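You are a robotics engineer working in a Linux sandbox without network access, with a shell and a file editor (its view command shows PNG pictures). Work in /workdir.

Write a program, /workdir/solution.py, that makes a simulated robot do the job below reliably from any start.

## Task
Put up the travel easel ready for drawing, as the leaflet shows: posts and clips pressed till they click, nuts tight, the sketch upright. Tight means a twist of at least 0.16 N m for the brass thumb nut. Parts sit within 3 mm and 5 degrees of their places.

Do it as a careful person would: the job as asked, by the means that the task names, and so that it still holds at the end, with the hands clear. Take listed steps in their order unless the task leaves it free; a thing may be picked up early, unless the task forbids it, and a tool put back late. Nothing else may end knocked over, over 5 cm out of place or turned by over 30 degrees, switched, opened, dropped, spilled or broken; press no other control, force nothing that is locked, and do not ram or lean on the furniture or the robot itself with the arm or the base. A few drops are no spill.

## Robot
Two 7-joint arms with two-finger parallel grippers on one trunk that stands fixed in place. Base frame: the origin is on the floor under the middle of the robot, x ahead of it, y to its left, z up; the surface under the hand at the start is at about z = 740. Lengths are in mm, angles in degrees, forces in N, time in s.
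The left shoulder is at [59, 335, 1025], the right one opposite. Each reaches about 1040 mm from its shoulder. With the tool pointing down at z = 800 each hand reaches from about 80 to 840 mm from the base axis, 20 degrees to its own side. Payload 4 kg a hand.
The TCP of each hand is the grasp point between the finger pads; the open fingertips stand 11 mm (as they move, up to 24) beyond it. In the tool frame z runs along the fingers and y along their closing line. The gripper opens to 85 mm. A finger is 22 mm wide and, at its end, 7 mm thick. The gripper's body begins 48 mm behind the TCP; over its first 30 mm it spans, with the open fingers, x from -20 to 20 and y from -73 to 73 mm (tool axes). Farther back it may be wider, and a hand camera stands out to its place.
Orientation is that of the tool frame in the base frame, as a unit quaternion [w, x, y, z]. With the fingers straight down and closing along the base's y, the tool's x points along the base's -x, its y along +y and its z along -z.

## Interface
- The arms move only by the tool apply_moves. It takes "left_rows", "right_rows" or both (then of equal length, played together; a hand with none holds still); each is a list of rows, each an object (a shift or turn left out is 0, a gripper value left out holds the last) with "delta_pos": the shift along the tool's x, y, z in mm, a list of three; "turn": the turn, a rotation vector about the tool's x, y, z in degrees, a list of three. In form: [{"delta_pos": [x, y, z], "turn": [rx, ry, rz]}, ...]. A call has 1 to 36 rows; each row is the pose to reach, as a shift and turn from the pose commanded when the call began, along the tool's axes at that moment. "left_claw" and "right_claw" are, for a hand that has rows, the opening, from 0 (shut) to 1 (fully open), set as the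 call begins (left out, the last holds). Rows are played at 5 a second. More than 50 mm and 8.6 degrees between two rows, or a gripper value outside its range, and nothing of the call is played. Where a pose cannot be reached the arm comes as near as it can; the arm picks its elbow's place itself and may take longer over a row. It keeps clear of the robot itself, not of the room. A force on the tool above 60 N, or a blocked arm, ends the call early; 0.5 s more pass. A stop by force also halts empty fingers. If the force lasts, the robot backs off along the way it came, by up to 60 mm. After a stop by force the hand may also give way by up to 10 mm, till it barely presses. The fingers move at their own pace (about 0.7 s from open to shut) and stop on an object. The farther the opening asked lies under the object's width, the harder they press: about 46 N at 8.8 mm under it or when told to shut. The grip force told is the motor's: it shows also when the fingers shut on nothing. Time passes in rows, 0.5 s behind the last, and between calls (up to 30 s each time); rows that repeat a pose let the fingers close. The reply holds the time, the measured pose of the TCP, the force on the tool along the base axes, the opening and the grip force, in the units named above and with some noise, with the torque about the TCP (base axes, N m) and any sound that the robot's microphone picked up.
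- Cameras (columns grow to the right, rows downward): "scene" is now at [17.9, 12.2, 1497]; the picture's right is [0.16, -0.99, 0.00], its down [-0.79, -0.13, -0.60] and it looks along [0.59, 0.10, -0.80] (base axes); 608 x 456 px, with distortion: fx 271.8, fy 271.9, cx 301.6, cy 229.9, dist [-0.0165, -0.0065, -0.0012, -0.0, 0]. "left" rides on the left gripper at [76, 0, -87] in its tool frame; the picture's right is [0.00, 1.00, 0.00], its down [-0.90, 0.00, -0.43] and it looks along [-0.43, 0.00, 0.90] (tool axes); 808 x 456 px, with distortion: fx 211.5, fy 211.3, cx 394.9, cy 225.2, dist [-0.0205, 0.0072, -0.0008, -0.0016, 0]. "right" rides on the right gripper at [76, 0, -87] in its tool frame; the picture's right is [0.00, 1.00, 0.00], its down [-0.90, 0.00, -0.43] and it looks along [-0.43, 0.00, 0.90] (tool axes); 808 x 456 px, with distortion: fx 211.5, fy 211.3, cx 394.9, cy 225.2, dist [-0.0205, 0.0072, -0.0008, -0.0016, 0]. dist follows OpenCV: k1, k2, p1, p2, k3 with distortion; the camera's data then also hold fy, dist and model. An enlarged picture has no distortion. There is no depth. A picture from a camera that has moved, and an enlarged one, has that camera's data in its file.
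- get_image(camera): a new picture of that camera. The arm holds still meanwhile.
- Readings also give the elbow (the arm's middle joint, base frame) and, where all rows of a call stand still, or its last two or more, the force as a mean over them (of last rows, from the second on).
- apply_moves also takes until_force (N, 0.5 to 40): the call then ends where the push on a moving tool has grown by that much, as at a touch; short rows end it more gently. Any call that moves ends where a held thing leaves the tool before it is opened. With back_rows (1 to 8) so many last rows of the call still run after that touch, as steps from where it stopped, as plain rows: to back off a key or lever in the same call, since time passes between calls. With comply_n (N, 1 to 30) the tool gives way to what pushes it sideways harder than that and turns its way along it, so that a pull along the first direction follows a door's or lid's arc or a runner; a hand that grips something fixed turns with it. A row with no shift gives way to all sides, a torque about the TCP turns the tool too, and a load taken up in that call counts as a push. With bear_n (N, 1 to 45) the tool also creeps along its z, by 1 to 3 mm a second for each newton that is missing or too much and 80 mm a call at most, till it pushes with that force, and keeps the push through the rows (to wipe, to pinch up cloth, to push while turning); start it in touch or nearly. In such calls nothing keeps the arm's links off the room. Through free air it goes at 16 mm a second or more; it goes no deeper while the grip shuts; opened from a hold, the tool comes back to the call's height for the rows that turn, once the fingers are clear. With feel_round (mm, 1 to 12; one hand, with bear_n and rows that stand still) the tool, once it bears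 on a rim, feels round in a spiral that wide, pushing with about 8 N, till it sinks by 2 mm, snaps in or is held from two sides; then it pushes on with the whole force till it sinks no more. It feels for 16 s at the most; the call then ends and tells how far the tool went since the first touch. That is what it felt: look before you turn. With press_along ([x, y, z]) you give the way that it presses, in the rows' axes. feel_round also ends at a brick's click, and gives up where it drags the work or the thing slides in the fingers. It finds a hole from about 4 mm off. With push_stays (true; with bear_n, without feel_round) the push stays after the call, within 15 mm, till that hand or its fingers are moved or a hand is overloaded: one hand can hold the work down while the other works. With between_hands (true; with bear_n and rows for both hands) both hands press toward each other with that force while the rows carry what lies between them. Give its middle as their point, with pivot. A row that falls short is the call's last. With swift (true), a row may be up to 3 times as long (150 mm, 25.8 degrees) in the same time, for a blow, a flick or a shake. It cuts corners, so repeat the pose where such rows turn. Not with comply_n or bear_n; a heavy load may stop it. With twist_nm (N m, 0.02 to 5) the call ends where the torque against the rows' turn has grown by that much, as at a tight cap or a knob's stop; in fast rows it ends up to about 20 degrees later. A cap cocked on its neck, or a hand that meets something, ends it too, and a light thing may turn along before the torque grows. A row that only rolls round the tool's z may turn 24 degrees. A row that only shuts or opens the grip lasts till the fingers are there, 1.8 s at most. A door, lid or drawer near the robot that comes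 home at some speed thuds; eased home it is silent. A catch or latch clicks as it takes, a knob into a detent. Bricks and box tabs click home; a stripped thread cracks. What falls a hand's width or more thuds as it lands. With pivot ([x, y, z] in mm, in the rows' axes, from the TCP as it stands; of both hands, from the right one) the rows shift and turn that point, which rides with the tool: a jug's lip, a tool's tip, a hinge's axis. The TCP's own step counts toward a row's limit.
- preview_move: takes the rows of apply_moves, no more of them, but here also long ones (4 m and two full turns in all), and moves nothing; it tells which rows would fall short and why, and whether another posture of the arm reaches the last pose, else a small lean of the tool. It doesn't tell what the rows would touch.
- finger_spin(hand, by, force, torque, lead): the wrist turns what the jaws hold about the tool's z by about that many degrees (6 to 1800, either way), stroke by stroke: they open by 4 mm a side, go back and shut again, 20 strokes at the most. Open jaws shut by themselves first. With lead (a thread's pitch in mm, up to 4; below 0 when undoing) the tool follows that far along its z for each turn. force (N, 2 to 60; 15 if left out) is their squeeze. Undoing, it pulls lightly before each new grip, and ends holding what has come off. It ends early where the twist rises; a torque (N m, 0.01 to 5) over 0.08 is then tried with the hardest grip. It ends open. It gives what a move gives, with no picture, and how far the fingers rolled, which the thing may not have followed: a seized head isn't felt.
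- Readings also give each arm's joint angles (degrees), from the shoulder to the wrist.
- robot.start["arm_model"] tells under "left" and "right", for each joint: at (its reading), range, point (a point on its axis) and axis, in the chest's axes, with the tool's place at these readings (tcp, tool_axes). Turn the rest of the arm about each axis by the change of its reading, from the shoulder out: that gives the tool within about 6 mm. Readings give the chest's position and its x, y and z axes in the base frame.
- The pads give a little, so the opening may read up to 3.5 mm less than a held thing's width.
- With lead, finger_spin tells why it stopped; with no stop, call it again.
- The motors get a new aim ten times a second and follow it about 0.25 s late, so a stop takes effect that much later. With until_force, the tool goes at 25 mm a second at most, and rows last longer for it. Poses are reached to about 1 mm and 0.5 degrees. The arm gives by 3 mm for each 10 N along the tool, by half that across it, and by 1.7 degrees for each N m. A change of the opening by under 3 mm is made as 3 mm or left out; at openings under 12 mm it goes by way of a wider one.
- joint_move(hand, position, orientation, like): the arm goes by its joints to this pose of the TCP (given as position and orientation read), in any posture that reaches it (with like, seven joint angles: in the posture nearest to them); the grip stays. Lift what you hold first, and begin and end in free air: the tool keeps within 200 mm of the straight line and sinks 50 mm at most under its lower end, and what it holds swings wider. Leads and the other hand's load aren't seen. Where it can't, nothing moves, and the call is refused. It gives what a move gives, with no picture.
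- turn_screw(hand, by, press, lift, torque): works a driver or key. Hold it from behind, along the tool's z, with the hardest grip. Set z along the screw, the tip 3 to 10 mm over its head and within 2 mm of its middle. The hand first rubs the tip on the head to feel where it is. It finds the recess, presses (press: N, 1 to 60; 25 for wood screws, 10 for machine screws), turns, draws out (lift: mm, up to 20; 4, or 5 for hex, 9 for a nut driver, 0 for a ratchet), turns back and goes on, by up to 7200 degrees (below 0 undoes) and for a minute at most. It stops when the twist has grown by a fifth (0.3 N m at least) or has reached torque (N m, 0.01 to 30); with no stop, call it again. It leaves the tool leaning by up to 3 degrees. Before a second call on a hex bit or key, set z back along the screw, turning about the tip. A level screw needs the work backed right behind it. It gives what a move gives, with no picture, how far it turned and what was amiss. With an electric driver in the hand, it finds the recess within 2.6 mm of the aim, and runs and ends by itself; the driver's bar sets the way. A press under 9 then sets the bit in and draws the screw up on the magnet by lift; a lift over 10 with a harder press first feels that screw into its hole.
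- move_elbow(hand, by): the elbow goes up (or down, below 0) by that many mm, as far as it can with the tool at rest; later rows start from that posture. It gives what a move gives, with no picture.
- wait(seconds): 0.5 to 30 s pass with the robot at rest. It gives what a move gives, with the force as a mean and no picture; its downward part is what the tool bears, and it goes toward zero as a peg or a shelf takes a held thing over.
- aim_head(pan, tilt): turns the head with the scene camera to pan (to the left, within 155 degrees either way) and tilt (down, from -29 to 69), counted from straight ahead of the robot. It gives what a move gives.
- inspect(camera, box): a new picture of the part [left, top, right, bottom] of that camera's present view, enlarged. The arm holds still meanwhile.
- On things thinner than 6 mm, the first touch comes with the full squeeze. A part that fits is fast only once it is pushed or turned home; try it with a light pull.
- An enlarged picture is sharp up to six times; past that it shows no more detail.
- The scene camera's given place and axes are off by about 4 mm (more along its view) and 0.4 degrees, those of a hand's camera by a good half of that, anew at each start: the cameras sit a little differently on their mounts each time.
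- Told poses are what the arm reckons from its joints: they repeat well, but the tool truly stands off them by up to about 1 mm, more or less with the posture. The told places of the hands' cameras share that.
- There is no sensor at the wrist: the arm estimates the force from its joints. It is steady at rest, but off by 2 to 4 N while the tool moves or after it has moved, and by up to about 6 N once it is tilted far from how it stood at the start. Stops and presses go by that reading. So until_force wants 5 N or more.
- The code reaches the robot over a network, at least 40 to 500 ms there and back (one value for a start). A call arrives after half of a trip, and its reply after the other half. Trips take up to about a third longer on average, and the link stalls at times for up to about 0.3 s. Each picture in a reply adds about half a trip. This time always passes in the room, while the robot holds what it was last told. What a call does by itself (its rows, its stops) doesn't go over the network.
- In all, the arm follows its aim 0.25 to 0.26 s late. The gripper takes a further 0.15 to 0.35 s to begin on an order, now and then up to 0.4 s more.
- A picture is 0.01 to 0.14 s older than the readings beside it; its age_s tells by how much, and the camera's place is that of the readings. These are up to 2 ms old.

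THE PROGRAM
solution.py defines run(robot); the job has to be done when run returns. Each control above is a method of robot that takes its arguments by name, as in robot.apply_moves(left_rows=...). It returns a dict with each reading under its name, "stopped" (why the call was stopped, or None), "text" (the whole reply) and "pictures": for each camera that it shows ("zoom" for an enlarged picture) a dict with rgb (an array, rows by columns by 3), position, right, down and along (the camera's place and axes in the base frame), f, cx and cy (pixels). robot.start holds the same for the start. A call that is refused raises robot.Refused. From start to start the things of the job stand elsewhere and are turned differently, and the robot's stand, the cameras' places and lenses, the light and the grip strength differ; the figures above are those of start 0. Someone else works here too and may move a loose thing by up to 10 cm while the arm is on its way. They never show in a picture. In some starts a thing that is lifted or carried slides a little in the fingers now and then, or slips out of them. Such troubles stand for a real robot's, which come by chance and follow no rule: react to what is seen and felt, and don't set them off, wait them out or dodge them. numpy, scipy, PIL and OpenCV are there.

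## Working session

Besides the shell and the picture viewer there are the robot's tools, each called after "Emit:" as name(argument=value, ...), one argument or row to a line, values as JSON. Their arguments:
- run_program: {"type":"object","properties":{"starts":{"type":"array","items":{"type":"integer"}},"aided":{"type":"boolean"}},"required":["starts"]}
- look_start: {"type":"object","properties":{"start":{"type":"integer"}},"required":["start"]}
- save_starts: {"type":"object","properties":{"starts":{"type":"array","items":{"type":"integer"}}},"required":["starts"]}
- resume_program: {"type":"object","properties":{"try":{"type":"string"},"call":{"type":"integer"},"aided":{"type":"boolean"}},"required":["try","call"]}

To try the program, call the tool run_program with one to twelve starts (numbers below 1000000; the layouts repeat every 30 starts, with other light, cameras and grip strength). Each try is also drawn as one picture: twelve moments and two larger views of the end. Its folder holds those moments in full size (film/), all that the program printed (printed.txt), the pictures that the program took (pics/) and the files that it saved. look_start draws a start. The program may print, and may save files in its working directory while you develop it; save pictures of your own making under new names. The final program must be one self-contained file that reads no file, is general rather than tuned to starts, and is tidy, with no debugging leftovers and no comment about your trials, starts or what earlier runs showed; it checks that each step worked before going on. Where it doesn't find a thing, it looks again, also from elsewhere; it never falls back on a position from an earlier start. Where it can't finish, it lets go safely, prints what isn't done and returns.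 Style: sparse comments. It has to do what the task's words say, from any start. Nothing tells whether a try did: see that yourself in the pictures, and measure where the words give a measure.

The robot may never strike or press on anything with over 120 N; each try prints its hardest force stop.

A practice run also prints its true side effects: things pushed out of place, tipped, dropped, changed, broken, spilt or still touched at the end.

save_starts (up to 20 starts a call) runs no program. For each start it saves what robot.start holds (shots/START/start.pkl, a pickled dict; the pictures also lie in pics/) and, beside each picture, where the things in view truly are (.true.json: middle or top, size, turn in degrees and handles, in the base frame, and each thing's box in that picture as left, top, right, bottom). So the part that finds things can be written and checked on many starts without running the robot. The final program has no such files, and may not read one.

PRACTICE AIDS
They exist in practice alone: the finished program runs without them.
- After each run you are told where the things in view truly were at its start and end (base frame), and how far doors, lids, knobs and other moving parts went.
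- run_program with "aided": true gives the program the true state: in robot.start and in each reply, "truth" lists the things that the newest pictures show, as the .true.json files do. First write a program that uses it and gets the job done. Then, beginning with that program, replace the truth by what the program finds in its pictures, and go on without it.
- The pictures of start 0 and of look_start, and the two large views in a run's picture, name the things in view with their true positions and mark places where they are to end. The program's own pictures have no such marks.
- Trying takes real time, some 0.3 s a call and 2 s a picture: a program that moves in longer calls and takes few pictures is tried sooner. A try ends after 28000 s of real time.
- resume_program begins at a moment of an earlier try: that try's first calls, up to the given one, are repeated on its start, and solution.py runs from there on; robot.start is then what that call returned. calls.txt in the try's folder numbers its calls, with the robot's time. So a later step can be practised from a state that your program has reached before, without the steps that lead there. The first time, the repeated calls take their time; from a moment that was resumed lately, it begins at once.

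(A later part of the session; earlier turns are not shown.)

```bash
cd /workdir/dev && cat a_geom.py b_models.py
```

```text
"""Puts up the travel easel as its leaflet shows.

Every part is known as a small solid model. A part is found by its colour and outline, and its
pose is then fitted to the edges in enlarged hand-camera pictures: before it is gripped, in the
hand next to its seat, and once more after it was let go. Lengths are in mm, angles in degrees.
"""
import contextlib
import functools
import itertools
import re

import cv2
import numpy as np
from scipy.optimize import least_squares
from scipy.spatial import ConvexHull, cKDTree
from scipy.spatial.transform import Rotation

X, Y, Z = np.eye(3)
TABLE = 740.0


class Trouble(Exception):
    """A step did not work and may be tried again."""


# ---------------------------------------------------------------- poses (4 x 4 matrices)

def unit(v):
    v = np.asarray(v, float)
    return v / (np.linalg.norm(v, axis=-1, keepdims=True) + 1e-12)


def pose(place=(0, 0, 0), rotvec=(0, 0, 0)):
    T = np.eye(4)
    T[:3, :3] = Rotation.from_rotvec(rotvec, degrees=True).as_matrix()
    T[:3, 3] = place
    return T


def shift(x=0.0, y=0.0, z=0.0):
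    T = np.eye(4)
    T[:3, 3] = x, y, z
    return T


def turn(axis, angle):
    return pose(rotvec=np.multiply(axis, angle))


def frame(place, y, z):
    T = shift(*place)
    T[:3, 2] = unit(z)
    T[:3, 0] = unit(np.cross(y, z))
    T[:3, 1] = np.cross(T[:3, 2], T[:3, 0])
    return T


def inv(T):
    return np.linalg.inv(T)


def carry(T, points):
    return np.asarray(points, float) @ T[:3, :3].T + T[:3, 3]


def moved(T, by):
    return shift(*by) @ T


def rotvec(T):
    return Rotation.from_matrix(T[:3, :3]).as_rotvec(degrees=True)


def apart(A, B):
    """Distance and angle between two poses."""
    return np.linalg.norm(A[:3, 3] - B[:3, 3]), np.linalg.norm(rotvec(inv(A) @ B))


def angle(a, b):
    return np.degrees(np.arccos(np.clip(np.sum(unit(a) * unit(b), -1), -1, 1)))


def heading(v):
    return np.degrees(np.arctan2(v[1], v[0]))


def swing(a, b):
    """The shortest turn from direction a to direction b, as a rotation vector."""
    return unit(np.cross(a, b)) * angle(a, b)


def blend(A, B, step, turn_step=8.0, laps=0):
    """Poses from A (left out) to B; laps adds whole turns about the z axis."""
    tip = swing(A[:3, 2], B[:3, 2])
    roll = rotvec(inv(pose(rotvec=tip) @ A) @ B)[2] + 360 * laps
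    way = B[:3, 3] - A[:3, 3]
    n = int(max(np.linalg.norm(way) / step, np.hypot(np.linalg.norm(tip), roll) / turn_step)) + 1
    poses = []
    for t in np.arange(1, n + 1) / n:
        T = pose(rotvec=tip * t) @ A @ turn(Z, roll * t)
        T[:3, 3] = A[:3, 3] + way * t
        poses.append(T)
    return poses


# ---------------------------------------------------------------- solid models

def box(x, y, z):
    return np.array(list(itertools.product(x, y, z)), float)


def square(half, z):
    return box((-half, half), (-half, half), (z,))


def oblong(x, y, z):
    return np.array([[x[0], y[0], z], [x[1], y[0], z], [x[1], y[1], z], [x[0], y[1], z]], float)


def circle(radius, z, at=(0, 0), n=20):
    a = np.arange(n) * 2 * np.pi / n
    return np.c_[at[0] + radius * np.cos(a), at[1] + radius * np.sin(a), np.full(n, z)]


def lathe(*rings, at=(0, 0), n=20):
    return np.vstack([circle(radius, z, at, n) for radius, z in rings])


def prism(outline, x):
    """An outline in y and z, drawn out along x."""
    return np.array([(u, y, z) for u in x for y, z in outline], float)


class Shape:
    """Convex solids, each with a tint, and the rims of holes (outline, outward normal) in them."""

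    def __init__(self, solids, rims=(), step=1.2):
        self.solids = [np.asarray(corners, float) for corners, _ in solids]
        self.tints = [tint for _, tint in solids]
        self.corners = np.vstack(self.solids)
        self.middle = (self.corners.min(0) + self.corners.max(0)) / 2
        self.radius = np.linalg.norm(self.corners - self.middle, axis=1).max()
        self.hulls = [ConvexHull(corners) for corners in self.solids]
        self.faces = [h.equations[np.unique(h.equations.round(3) + 0.0, axis=0, return_index=True)[1]]
                      for h in self.hulls]
        self.planes = np.vstack(self.faces)
        self.first = np.cumsum([0] + [len(f) for f in self.faces[:-1]])
        self.rims, self.step = rims, step

    @staticmethod
    def union(members):
        solids = [(carry(T, corners), tint) for shape, T in members
                  for corners, tint in zip(shape.solids, shape.tints)]
        rims = [(carry(T, outline), T[:3, :3] @ normal) for shape, T in members for outline, normal in shape.rims]
        return Shape(solids, rims, 1.5)

    def depth(self, points):
        """How far outside the shape the points lie, at least; below 0 they are inside."""
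        d = points @ self.planes[:, :3].T + self.planes[:, 3]
        return np.maximum.reduceat(d, self.first, axis=1).min(1)

    def hides(self, eye, points, swell=-0.15):
        a = points @ self.planes[:, :3].T + self.planes[:, 3] - swell
        b = self.planes[:, :3] @ eye + self.planes[:, 3] - swell
        t = a / np.where(a == b, 1e-9, a - b)
        enter = np.where(a > 0, np.where(b < 0, t, 9), 0)
        leave = np.where(b > 0, np.where(a < 0, t, -9), 1)
        return (np.maximum.reduceat(enter, self.first, axis=1)
                < np.minimum.reduceat(leave, self.first, axis=1)).any(1)

    def edges(self):
        """Rows of point, direction, the normals of the two faces, and the solid (-1: a rim)."""
        lines = []
        for k, hull in enumerate(self.hulls):
            normals = hull.equations[:, :3]
            for i, neighbours in enumerate(hull.neighbors):
                for c, j in enumerate(neighbours):
                    if j > i and normals[i] @ normals[j] < 0.9999:
                        a, b = hull.points[np.delete(hull.simplices[i], c)]
                        lines.append((a, b, normals[i], normals[j], k))
        for outline, normal in self.rims:
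            for a, b in zip(outline, np.roll(outline, 1, 0)):
                lines.append((a, b, normal, unit(outline.mean(0) - (a + b) / 2), -1))
        rows = []
        for a, b, n1, n2, k in lines:
            n = max(1, round(np.linalg.norm(b - a) / self.step))
            rows += [[*(a + (b - a) * t), *unit(b - a), *n1, *n2, k] for t in (np.arange(n) + 0.5) / n]
        rows = np.array(rows)
        across = unit(rows[:, 6:9] - rows[:, 9:12]) * 0.5
        buried = np.minimum(self.depth(rows[:, :3] + across), self.depth(rows[:, :3] - across)) < -0.02
        return rows[~buried | (rows[:, 12] < 0)]

    @functools.cache
    def skin(self, spacing):
        """Rows of point, normal and solid, spread over the outer surface."""
        rows = []
        for k, hull in enumerate(self.hulls):
            for triangle, plane in zip(hull.points[hull.simplices], hull.equations):
                apex = np.argmin(np.linalg.norm(np.roll(triangle, 1, 0) - np.roll(triangle, 2, 0), axis=1))
                a, b, c = np.roll(triangle, -apex, 0)
                for t in np.linspace(0, 1, int(np.linalg.norm(b - a) / spacing * 1.5) + 2):
                    line = np.linspace(a + t * (b - a), a + t * (c - a),
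                                       int(t * np.linalg.norm(c - b) / spacing * 1.5) + 2)
                    rows.append(np.c_[line, np.tile([*plane[:3], k], (len(line), 1))])
        rows = np.vstack(rows)
        rows = rows[self.depth(rows[:, :3] + 0.1 * rows[:, 3:6]) > 0]
        cell = np.c_[np.round(rows[:, :3] / spacing), np.round(rows[:, 3:6])] + 0.0
        return rows[np.unique(cell, axis=0, return_index=True)[1]]

    def rests(self):
        """The poses in which the shape can lie on a level top, with its middle over the origin."""
        centre = np.average([(s.min(0) + s.max(0)) / 2 for s in self.solids], 0,
                            [h.volume for h in self.hulls])
        hull, rests = ConvexHull(self.corners), []
        for plane in hull.equations:
            if any(angle(-T[2, :3], plane[:3]) < 20 for T in rests):
                continue
            T = pose(rotvec=swing(plane[:3], -Z) if plane[2] < 0.9999 else 180 * X)
            points = carry(T, self.corners)
            foot = points[points[:, 2] < points[:, 2].min() + 0.05, :2]
            rim = ConvexHull(foot, qhull_options='QJ').equations
            weight = carry(T, centre)
            if -(rim[:, :2] @ weight[:2] + rim[:, 2]).max() > 0.03 * (weight[2] - points[:, 2].min()):
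                rests.append(moved(T, -np.r_[carry(T, self.middle)[:2], points[:, 2].min()]))
        return rests


# ---------------------------------------------------------------- the parts
# The easel's frame lies on the table between the four sockets: x to the right, y to the back.

SLOPE = 25.0
DECK = 22.0
POST_X, POST_Y = 115.0, 68.0
SHORT_RISE = 30.0
TALL_RISE = SHORT_RISE + 2 * POST_Y * np.tan(np.radians(SLOPE))
COLLAR = 30.0
RAMP = shift(z=DECK + (SHORT_RISE + TALL_RISE) / 2) @ turn(X, SLOPE)
STUD_Y, ARM_THICK, LEDGE_THICK = -67.3, 15.0, 18.0
FACE = RAMP @ shift(0, STUD_Y + 20, ARM_THICK)
NOTCH_X, NOTCH_Y = 65.0, 150.0


def post_shape(rise, collar):
    top = shift(z=rise) @ turn(X, SLOPE)
    lean = np.tan(np.radians(SLOPE))
    neck = [(x, y, rise + y * lean - 2.4) for x in (-10, 10) for y in (-10, 10)]
    crown = carry(top, box((-8.5, 8.5), (-9.5, 9.5), (0,)))
    solids = [(np.vstack([square(10, 0), neck, crown]), 'wood'),
              (np.vstack([square(7, 0), square(7, -13.4), square(5, -16.1)]), 'wood'),
              (carry(top, lathe((4.04, 0), (4.04, 8.5), (2.3, 10.2), n=16)), 'pale')]
    if collar:
        solids.append((box((-13, 13), (-10, 10), (0, COLLAR)), 'wood'))
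    return Shape(solids, step=0.8)


def base_shape():
    solids = [(box((x - 13, x + 13), (-90, 90), (3, DECK)), 'wood') for x in (-POST_X, POST_X)]
    solids += [(box((-102, 102), (y - 8.8, y + 8.8), (7, 17)), 'wood') for y in (-72, 72)]
    solids += [(box((x - 1, x + 1), (-70, 70), (0, 3)), None) for x in (-POST_X, POST_X)]
    solids.append((box((128, 200), (-90, 16), (3, DECK)), 'wood'))
    rims = [oblong((x - 7.3, x + 7.3), (y - 7.3, y + 7.3), DECK)
            for x in (-POST_X, POST_X) for y in (-POST_Y, POST_Y)]
    rims += [oblong((169.4, 184.6), (-35.6, 5.6), DECK), circle(15.3, DECK, (177, -66))]
    return Shape(solids, [(rim, Z) for rim in rims], step=1.5)


def rail_shape():
    rims = [(oblong((x - 10.7, x + 10.7), (-10.7, 10.7), z), side * Z)
            for x in (-POST_X, POST_X) for z, side in ((0, -1), (12, 1))]
    return Shape([(box((-133, 133), (-17, 17), (0, 12)), 'wood')], rims)


def arm_shape():
    solids = [(box((-10, 10), (-91, 97), (0, ARM_THICK)), 'wood'),
              (lathe((3, ARM_THICK), (3, 43.2), (2.3, 44), at=(0, STUD_Y), n=12), 'brass')]
    return Shape(solids, [(circle(4.6, 0, (0, y)), -Z) for y in (-75, 75)])


def ledge_shape():
    solids = [(box((-140, 140), (-22, 20), (0, LEDGE_THICK)), 'wood'),
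              (box((-98, 98), (-22, -17), (LEDGE_THICK, 25)), 'wood')]
    return Shape(solids, [(circle(3.8, z, (x, 0)), side * Z)
                          for x in (-POST_X, POST_X) for z, side in ((0, -1), (LEDGE_THICK, 1))])


def board_shape():
    solids = [(box((-140, 140), (0, NOTCH_Y), (0, 6)), 'pale')]
    for low, high in (((-140, -85.5), (-140, -89)), ((-44.5, 44.5), (-41, 41)), ((85.5, 140), (89, 140))):
        solids.append((np.vstack([box(low, (NOTCH_Y,), (0, 6)), box(high, (157,), (0, 6))]), 'pale'))
    solids += [(box((x - 5, x + 5), (27, 116), (-8, 0)), 'wood') for x in (-98.5, 98.5)]
    return Shape(solids, step=2.0)


def clip_shape():
    solids = [(box((-20, 20), (0, 1.6), (-9.5, 9.5)), 'black')]
    for side in (-1, 1):
        wall = [(0, 7.9), (0, 9.5), (-19.2, 7.9), (-19.2, 9.5)]
        flare = [(-19.2, 7.9), (-19.2, 9.5), (-24.8, 10.5), (-24.8, 12.1)]
        solids += [(prism(np.multiply(part, (1, side)), (-20, 20)), 'black') for part in (wall, flare)]
    return Shape(solids, step=0.8)


def pencil_shape():
    along = turn(Y, 90) @ turn(Z, 30)
    return Shape([(carry(along, lathe((4, -86), (4, 68), n=6)), 'green'),
                  (carry(along, lathe((3.5, 68), (1, 82), n=12)), 'pale'),
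                  (carry(along, lathe((1, 82), (0.3, 86), n=6)), None)])


def holder_shape():
    rims = [(oblong((x - 7.6, x + 7.6), (-7.6, 7.6), 20), Z) for x in (-72, -24, 24, 72)]
    return Shape([(box((-96, 96), (-22, 22), (0, 20)), 'pale')], rims, step=1.5)


SHAPES = {
    'base': base_shape(),
    'tall post': post_shape(TALL_RISE, True),
    'short post': post_shape(SHORT_RISE, False),
    'rail': rail_shape(),
    'arm': arm_shape(),
    'ledge': ledge_shape(),
    'nut': Shape([(lathe((11.2, 3), (11.8, 3.6), (11.8, 12.4), (11.2, 13)), 'brass'),
                  (lathe((7, 0), (7, 3)), 'brass')],
                 [(circle(3.3, 0), -Z), (circle(3.3, 13), Z)], step=0.8),
    'board': board_shape(),
    'pad': Shape([(box((-105, 105), (0, 148), (0, 9)), 'white')], step=2.0),
    'clip': clip_shape(),
    'bottle': Shape([(lathe((13, 0), (14.5, 2), (14.5, 27)), None),
                     (lathe((14.5, 27), (14.5, 38), (12, 43), (8, 45.7)), 'black'),
                     (lathe((10.1, 45.7), (10.1, 58), (5, 60)), 'white'),
                     (lathe((5, 60), (3, 72), n=12), 'white')], step=1.0),
    'eraser': Shape([(np.vstack([box((-7, 7), (-19, 19), (1, 25)), box((-6, 6), (-20, 20), (1, 25)),
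                                box((-6, 6), (-19, 19), (0, 26))]), 'blue')], step=0.8),
    'pencil': pencil_shape(),
    'holder': holder_shape(),
    'cradle': Shape([(box((x - 5, x + 5), (-15, 15), (0, 17)), 'pale') for x in (-45, 45)]
                    + [(box((-40, 40), (-15, 15), (0, 3)), 'pale')]),
    'rack': Shape([(box((-75, 75), (-76, 16), (0, 6)), None)]
                  + [(box((-75, 75), (y - 3, y + 3), (6, 28)), 'pale') for y in (-65, 5)], step=3),
    'leaflet': Shape([(carry(turn(X, 60), box((-210, 210), (0, 300), (0, 3))), 'white')], step=4),
}
UPRIGHT = turn(X, 90)
RIDERS = {
    'rack': [('board', shift(z=6) @ UPRIGHT), ('pad', shift(0, -51, 6) @ UPRIGHT)],
    'holder': [('tall post', shift(x, 0, 20)) for x in (-24, 24)],
    'cradle': [('pencil', shift(4, 0, 15.7))],
}


MOUNT = frame((75.6, 0, -86), (-0.9027, 0, -0.4303), (-0.4303, 0, 0.9027))


def fingertip(width):
    """How far the fingertips stand beyond the TCP at this opening."""
    return np.sqrt(57.13 ** 2 - (min(width, 85) / 2 - 4.93) ** 2) - 32.4


def open_pads():
    """The edges of the open finger pads that the hand's camera sees free of the linkage."""
    tip = fingertip(85)
    arc = [(6 + 5 * np.cos(a), tip - 5 + 5 * np.sin(a)) for a in np.radians([0, 22.5, 45, 67.5, 90])]
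    outline = [(x * side, z) for x, z in [(11, tip - 30), *arc] for side in (-1, 1)]
    pads = Shape([([(x, side * y, z) for x, z in outline for y in (42.7, 49.3)], 'black')
                  for side in (-1, 1)], step=0.5)
    x, _, z = pads.edges[:, :3].T
    pads.edges = pads.edges[(z > tip - 9) | (x < -10.9) & (z > tip - 29)]
    return pads


@functools.cache
def gripper(width, cameras=True):
    """The gripper at an opening, with the wrist and what stands out from it, in the tool's frame."""
    tip, gap = fingertip(width), width / 2
    arc = [(6 + 5 * np.cos(a), tip - 5 + 5 * np.sin(a)) for a in np.radians([0, 45, 90])]
    pad = [(x * side, y, z) for x, z in [(11, tip - 38), *arc] for side in (-1, 1) for y in (gap, gap + 6.6)]
    finger = prism([(gap + 6, tip - 5), (gap + 10, tip - 10), (gap + 15, tip - 32), (gap + 6, tip - 38)], (-8, 8))
    knuckle = prism([(gap + 6, tip - 38), (gap + 15, tip - 30), (gap + 30, tip - 47), (gap + 31, tip - 55),
                     (62 + width / 14, -66 - width / 4), (30, -95)], (-14, 14))
    link = prism([(gap + 3, tip - 42), (gap + 13, tip - 42), (20, -80), (6, -72)], (-20, 20))
    solids = [np.multiply(part, (1, side, 1)) for part in (pad, finger, knuckle, link) for side in (-1, 1)]
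    solids.append(np.vstack([box((-22, 22), (-38, 38), (-56,)), lathe((45, -100), (47, -360), n=8)]))
    if cameras:
        solids += [box((-60, -30), (-22, 22), (-128, -82)), box((40, 95), (-17, 17), (-118, -80)),
                   box((0, 84), (-47, 47), (-165, -130))]
    return Shape([(solid, 'black') for solid in solids])


# ---------------------------------------------------------------- how the parts are held

def yaws(count):
    return [turn(Z, 360 * k / count) for k in range(count)]


class Grips:
    """Tool poses in a part's frame, each with the width between the pads and a cost."""

    def __init__(self, points, spans, bites, leans=60, toward=-Z, rolls=(np.eye(4),), skews=()):
        """spans: closing line and width; bites: how far the fingertips go past the point.

        A skewed grip meets the faces at an angle: it only serves to fetch a part that lies far out.
        """
        rows = []
        for point, (line, width), lean, bite, side, roll, skew in itertools.product(
                points, spans, range(-leans, leans + 1, 15), bites, (1, -1), rolls, (0, *skews)):
            T = roll @ frame(point, side * line, carry(turn(line, lean), toward)) @ turn(X, skew)
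            cost = 0.15 * (bites[0] - bite) + 0.02 * np.linalg.norm(np.subtract(point, points[0])) + 0.25 * abs(skew)
            rows.append((T @ shift(z=bite - fingertip(width)), width, abs(lean), abs(skew), cost))
        self.poses, self.widths, self.leans, self.skews, self.costs = map(np.array, zip(*rows))


def round_spans(width):
    return [(T[:3, 0], width) for T in yaws(12)[:6]]


PENCIL_ROLLS = [turn(X, roll) for roll in (0, -30, 30, -60, 60)]
GRIPS = {
    'tall post': Grips([(0, 0, 64)], [(X, 20), (Y, 20)], (11, 6, 3), 135, skews=(-15, 15)),
    'short post': Grips([(0, 0, 15)], [(X, 20), (Y, 20)], (9, 6, 3), 135, skews=(-15, 15)),
    'rail': Grips([(x, 0, 6) for x in (0, -28, 28)], [(Y, 34)], (4.3, 2.6, 0.5), 45),
    'arm': Grips([(0, y, 7.5) for y in (0, -25, 25)], [(X, 20)], (5.5, 4, 2, 0), 45, skews=(-12, 12)),
    'ledge': Grips([(x, -1, 9) for x in (0, -36, 36)], [(Y, 42)], (7, 5, 3), 45),
    'nut': Grips([(0, 0, 8)], round_spans(23.6), (5.5, 2.5, 0.5), 45),
    'board': Grips([(0, 135, 3)], [(Z, 6)], (4,), 45, -Y),
    'pad': Grips([(0, 126, 4.5)], [(Z, 9)], (4,), 45, -Y),
    'clip': Grips([(0, 2.5, 8), (0, 2.5, -8)], [(X, 40)], (7.5,), 90, -Y, skews=(-12, 12)),
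    'eraser': Grips([(0, 0, 21)], [(X, 14), (Y, 40)], (5, 3, 0), 45),
    'bottle': Grips([(0, 0, 32)], round_spans(29), (7, 3), 60),
    'pencil': Grips([(x, 0, 0) for x in (0, -20, 20)], [(Y, 7)], (4.5, 2.2), 30, rolls=PENCIL_ROLLS),
}
# Turns that leave a part as it is, and turns that leave it much alike from afar.
SAME = {'rail': yaws(2), 'nut': yaws(12), 'bottle': yaws(12), 'eraser': yaws(2),
        'clip': [np.eye(4), turn(Y, 180)], 'pencil': PENCIL_ROLLS}
ALIKE = {'tall post': yaws(4), 'short post': yaws(4) + [turn(X, 180) @ T for T in yaws(4)],
         'arm': yaws(2), 'ledge': yaws(2), 'pencil': yaws(2), 'cradle': yaws(2)}
```

```bash
cd /workdir/dev && cat c_vision.py
```

```text
# ---------------------------------------------------------------- seeing

def ramp(x, low, high):
    return np.clip((x - low) / (high - low), 0, 1)


class View:
    """An enlarged picture, with its camera's pose and the colour of the table top in it."""

    def __init__(self, picture, place, grey):
        self.place, self.f = place, picture['f']
        self.centre = np.array([picture['cx'], picture['cy']])
        self.size = np.array(picture['rgb'].shape[1::-1])
        self.image = cv2.GaussianBlur(picture['rgb'].astype(np.float32), (0, 0), 0.8) / np.float32(grey)
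        self.blockers = []

    def project(self, points):
        c = (points - self.place[:3, 3]) @ self.place[:3, :3]
        depth = np.maximum(c[..., 2], 1)
        return self.centre + self.f * c[..., :2] / depth[..., None], depth

    def inside(self, uv, rim=3):
        return ((uv > rim) & (uv < self.size - 1 - rim)).all(-1)

    def rays(self, uv):
        return np.c_[(uv - self.centre) / self.f, np.ones(len(uv))] @ self.place[:3, :3].T

    @staticmethod
    def read(image, uv):
        flat = np.float32(uv).reshape(-1, 2)
        grid = np.resize(flat, (len(flat) // 1000 + 1, 1000, 2))
        values = cv2.remap(image, grid, None, cv2.INTER_LINEAR, borderMode=cv2.BORDER_REPLICATE)
        return values.reshape(-1, *image.shape[2:])[:len(flat)].reshape(*uv.shape[:-1], *image.shape[2:])

    def tints(self):
        """For each tint, how much every pixel looks like it."""
        r, g, b = np.moveaxis(np.log(self.image + 0.04), 2, 0)
        red, yellow = r - g, g - b
        light = self.image.mean(2)
        warm = ramp(red + yellow, 0.12, 0.26) * ramp(light, 0.1, 0.2)
        ruddy = red - 0.68 * yellow
        plain = ramp(np.abs(red) + np.abs(yellow), 0.3, 0.18)
        return {
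            'wood': warm * ramp(ruddy, -0.05, 0.02),
            'pale': warm * ramp(ruddy, 0.08, 0.01) * ramp(yellow, 0.95, 0.7),
            'brass': ramp(yellow - 1.3 * np.abs(red), 0.2, 0.4) * ramp(yellow, 0.45, 0.65),
            'blue': ramp(-red - yellow, 0.25, 0.45) * ramp(-yellow, 0.05, 0.15),
            'green': ramp(-red, 0.15, 0.3) * ramp(yellow, -0.05, 0.05),
            'black': ramp(self.image.max(2), 0.55, 0.42),
            'white': plain * ramp(light, 0.6, 1.5),
            'clutter': 1 - plain * ramp(light, 0.3, 0.42) * ramp(light, 1.5, 1.3),
        }

    def grain(self):
        """The edges in the picture, as vectors of up to unit length at twice their angle."""
        scale = 8 * (self.image.mean(2, keepdims=True) + 0.35)
        u, v = (cv2.Sobel(self.image, -1, *order) / scale for order in ((1, 0), (0, 1)))
        u, v = (1.6 * change - 0.6 * change.mean(2, keepdims=True) for change in (u, v))
        return np.dstack([(u * u - v * v).sum(2), (2 * u * v).sum(2)]) / ((u * u + v * v).sum(2, keepdims=True) + 1e-3)

    def seen(self, points, things):
        """Which points lie in the picture and behind none of the things (shape, pose, swell)."""
        free = self.inside(self.project(points)[0])
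        eye = self.place[:3, 3]
        rays = unit(points - eye)
        for shape, T, swell in [*things, *self.blockers]:
            to = carry(T, shape.middle) - eye
            near = free & (to @ to - (rays @ to) ** 2 < (shape.radius + 5) ** 2)
            if near.any():
                back = inv(T)
                free[near] = ~shape.hides(carry(back, eye), carry(back, points[near]), swell)
        return free


def camera_pose(picture):
    return frame(picture['position'], picture['down'], picture['along'])


def table_grey(picture):
    """The commonest colour on the table top."""
    view = View(picture, camera_pose(picture), (1, 1, 1))
    uv = view.project(box(range(320, 800, 16), range(-450, 500, 16), (TABLE,)))[0]
    colours = view.read(view.image, uv[view.inside(uv)]) + 1
    logs = np.log(colours)
    traits = np.c_[np.diff(logs) / 0.05, logs[:, 1] / 0.2]
    likeness = np.exp(-((traits[:, None] - traits) ** 2).sum(2))
    alike = colours[likeness[likeness.sum(1).argmax()] > 0.1]
    return alike.mean(0) * np.percentile(alike[:, 1], 70) / alike[:, 1].mean()


def stitch(pictures):
    """One picture from enlarged ones that a camera took from the same place."""
    f = pictures[0]['f']
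    spans = np.array([[(np.array(corner) - (p['cx'], p['cy'])) * f / p['f']
                       for corner in ((0, 0), p['rgb'].shape[1::-1])] for p in pictures])
    low, high = spans.min((0, 1)), spans.max((0, 1))
    rgb = np.zeros((*(high - low).astype(int)[::-1], 3), np.uint8)
    for p, span in zip(pictures, spans):
        cv2.warpAffine(p['rgb'], np.c_[np.eye(2) * f / p['f'], span[0] - low], rgb.shape[1::-1], rgb,
                       borderMode=cv2.BORDER_TRANSPARENT)
    return dict(pictures[0], rgb=rgb, cx=-low[0], cy=-low[1])


def visible_edges(view, shape, T, others):
    """Edge points that the view shows: rows of shape.edges, and which of them are outline."""
    rows = shape.edges
    to_eye = unit(carry(inv(T), view.place[:3, 3]) - rows[:, :3])
    first, second = (to_eye * rows[:, 6:9]).sum(1), (to_eye * rows[:, 9:12]).sum(1)
    rim = rows[:, 12] < 0
    outline = ~rim & (first * second < 0)
    crease = ~rim & (np.minimum(first, second) > 0.12) & ((rows[:, 6:9] * rows[:, 9:12]).sum(1) < 0.5)
    keep = np.flatnonzero(outline | crease | rim & (first > 0.15))
    keep = keep[view.inside(view.project(carry(T, rows[keep, :3]))[0])]
    length = np.cumsum(np.linalg.norm(np.cross(to_eye[keep], rows[keep, 3:6]), axis=1)) * min(700 / (len(keep) + 1), 1)
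    keep = keep[np.diff(np.floor(length), prepend=-1) > 0]
    keep = keep[view.seen(carry(T, rows[keep, :3]), [(shape, T, -0.15), *others])]
    inward = np.where((first < second)[:, None], -rows[:, 6:9], -rows[:, 9:12])
    return rows[keep], outline[keep], inward[keep]


def find_edges(view, shape, T, others, reach):
    """Looks across each visible edge for its trace in the picture, up to reach mm away.

    Gives the points, the planes through the camera in which they are seen, their weights,
    the size of a pixel there, and whether they are outline.
    """
    rows, outline, inward = visible_edges(view, shape, T, others)
    if len(rows) < 4:
        return np.zeros((0, 3)), np.zeros((0, 4)), *np.zeros((3, 0))
    points = carry(T, rows[:, :3])
    uv, depth = view.project(points)
    along = unit(view.project(points + rows[:, 3:6] @ T[:3, :3].T)[0] - uv)
    across = along[:, ::-1] * [1, -1]
    across[((view.project(points + inward @ T[:3, :3].T)[0] - uv) * across).sum(1) > 0] *= -1
    span = np.clip(reach * view.f / depth, 3.0, 45)
    k = np.arange(-int(span.max()) - 3, int(span.max()) + 4)
    line = uv[:, None] + k[:, None] * across[:, None]
    colour = sum(view.read(view.image, line + side * along[:, None]) for side in (-1.5, 0, 1.5)) / 3
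    change = np.gradient(colour, axis=1)
    light = change.mean(2, keepdims=True)
    contrast = np.sqrt(light[..., 0] ** 2 + 2.5 * ((change - light) ** 2).sum(2))
    strength = contrast / (colour.mean(2) + 0.35)
    own = np.zeros_like(contrast)
    for solid in np.unique(rows[outline, 12]).astype(int):
        if shape.tints[solid]:
            mine = outline & (rows[:, 12] == solid)
            own[mine] = view.read(view.tints[shape.tints[solid]], line[mine])
    leaving = np.clip(np.roll(own, 3, 1) - np.roll(own, -3, 1), 0, 1)
    peak = (contrast >= np.roll(contrast, 1, 1)) & (contrast > np.roll(contrast, -1, 1))
    peak &= (strength > 0.012) & (np.abs(k) <= span[:, None])
    merit = peak * np.sqrt(np.minimum(strength, 0.08)) * (1 + 2.5 * leaving) * np.exp(-(k / span[:, None]) ** 2)
    n, best = np.arange(len(rows)), merit.argmax(1).clip(1, len(k) - 2)
    before, at, after = (contrast[n, best + d] for d in (-1, 0, 1))
    offset = k[best] + np.clip(0.5 * (before - after) / np.minimum(before - 2 * at + after, -1e-9), -0.5, 0.5)
    trace = uv + offset[:, None] * across
    normal = unit(np.cross(view.rays(trace), view.rays(trace + across[:, ::-1] * [1, -1])))
    weight = (merit.max(1) > 0) * np.where(outline | (rows[:, 12] < 0), 1.0, 0.35)
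    return rows[:, :3], np.c_[normal, -normal @ view.place[:3, 3]], weight, depth / view.f, outline


def sweep(view, shape, T, others, spans, axes, count=3):
    """The poses round T at which the view's edges run most like the shape's; spans as a fit's give."""
    rows = visible_edges(view, shape, T, others)[0]
    if len(rows) < 8:
        return []
    rows = rows[::len(rows) // 160 + 1]
    points = carry(T, rows[:, :3])
    uv, depth = view.project(points)
    u, v = unit(view.project(points + rows[:, 3:6] @ T[:3, :3].T)[0] - uv).T
    points = carry(inv(axes), points)
    steps = np.repeat([1.5, np.degrees(1.5 / np.linalg.norm(points - points.mean(0), axis=1).max())], 3)
    counts = np.minimum(np.round(np.divide(spans, steps)), [14, 14, 14, 6, 6, 6]).astype(int)
    cells = np.array(list(itertools.product(*(range(-n, n + 1) for n in counts))))
    changes = cells * np.divide(spans, np.maximum(counts, 1))
    turns = Rotation.from_rotvec(changes[:, 3:], degrees=True).as_matrix()
    placed = carry(axes, points @ turns.transpose(0, 2, 1) + changes[:, None, :3])
    grain = cv2.GaussianBlur(view.grain, (0, 0), max(0.8 * view.f / np.median(depth), 0.8))
    runs = np.c_[v * v - u * u, -2 * u * v]
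    scores = np.maximum((view.read(grain, view.project(placed)[0]) * runs).sum(2), 0)
    scores, poses = np.sqrt(scores + 0.02) @ (np.maximum(runs @ runs.T, 0) ** 2).sum(1) ** -0.5, []
    for _ in range(count):
        best = scores.argmax()
        poses.append(axes @ pose(changes[best, :3], changes[best, 3:]) @ inv(axes) @ T)
        scores[np.abs(cells - cells[best])[:, :3].max(1) < 3] = 0
    return poses


class Fit:
    """A pose fitted to edges: support is the share of them that was found where it should be."""

    def __init__(self, shape, T, views, others=(), give=(5, 5, 5, 5, 5, 5), axes=None, reach=3.0):
        """give: how far the pose may shift along and turn about the axes (a pose; else the room's).

        A seventh unknown lets the outline swell or shrink a little, as blur makes it do.
        """
        axes = shift(*carry(T, shape.middle)) if axes is None else axes
        others = [(s, at, 0.6) for s, at in others]
        start, change = T, np.zeros(7)
        self.support = 0.0
        for search in (reach, reach * 0.7, max(reach * 0.4, 1.5), 1.2, 0.9):
            found = [find_edges(view, shape, T, others, search) for view in views]
            points, planes, weight, pixel, outline = (np.concatenate(column) for column in zip(*found))
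            if np.count_nonzero(weight) < 8:
                break
            normals = planes[:, :3] @ axes[:3, :3]
            for _ in range(5):
                placed = carry(T, points)
                miss = (placed * planes[:, :3]).sum(1) + planes[:, 3] + change[6] * outline
                scale = np.hypot(search * 0.3, pixel * 0.7)
                trust = weight / (1 + (miss / scale) ** 2) ** 2 / (0.25 ** 2 + pixel ** 2) * min(40 / weight.sum(), 1)
                J = np.c_[normals, np.radians(np.cross(carry(inv(axes), placed), normals)), outline]
                prior = np.diag(1 / np.square([*give, 0.12]))
                change -= np.linalg.solve(J.T * trust @ J + prior, J.T @ (trust * miss) + prior @ change)
                T = axes @ pose(change[:3], change[3:6]) @ inv(axes) @ start
            close = (weight > 0) & (np.abs(miss) < np.hypot(0.4, 1.2 * pixel))
            counts = np.where(weight == 0.35, 0.35, 1)
            facing = counts[:, None] * (planes[:, :3] @ T[:3, :3]) ** 4
            weakest = ((close @ facing + 1) / (facing.sum(0) + 1)).min()
            self.support = 0.6 * (close @ counts) / counts.sum() + 0.4 * weakest
        self.pose, self.change = T, change[:6]
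        self.tint = tint_match(shape, T, views, others)
        self.score = self.support * self.tint
        self.good = self.support > (0.55 if self.tint > 0.3 else 0.85)


def tint_match(shape, T, views, others):
    """The share of the shape's visible surface that has its tint."""
    rows, hits = shape.skin(max(2.0, round(shape.radius / 25))), []
    points = carry(T, rows[:, :3])
    for view in views:
        facing = np.flatnonzero((unit(view.place[:3, 3] - points) * (rows[:, 3:6] @ T[:3, :3].T)).sum(1) > 0.3)
        facing = facing[::len(facing) // 400 + 1]
        facing = facing[view.seen(points[facing], [(shape, T, -0.15), *others])]
        for solid in np.unique(rows[facing, 6]).astype(int):
            if shape.tints[solid]:
                uv = view.project(points[facing[rows[facing, 6] == solid]])[0]
                hits.append(view.read(view.tints[shape.tints[solid]], uv))
    return float(np.concatenate(hits).mean()) if hits else 0.0
```

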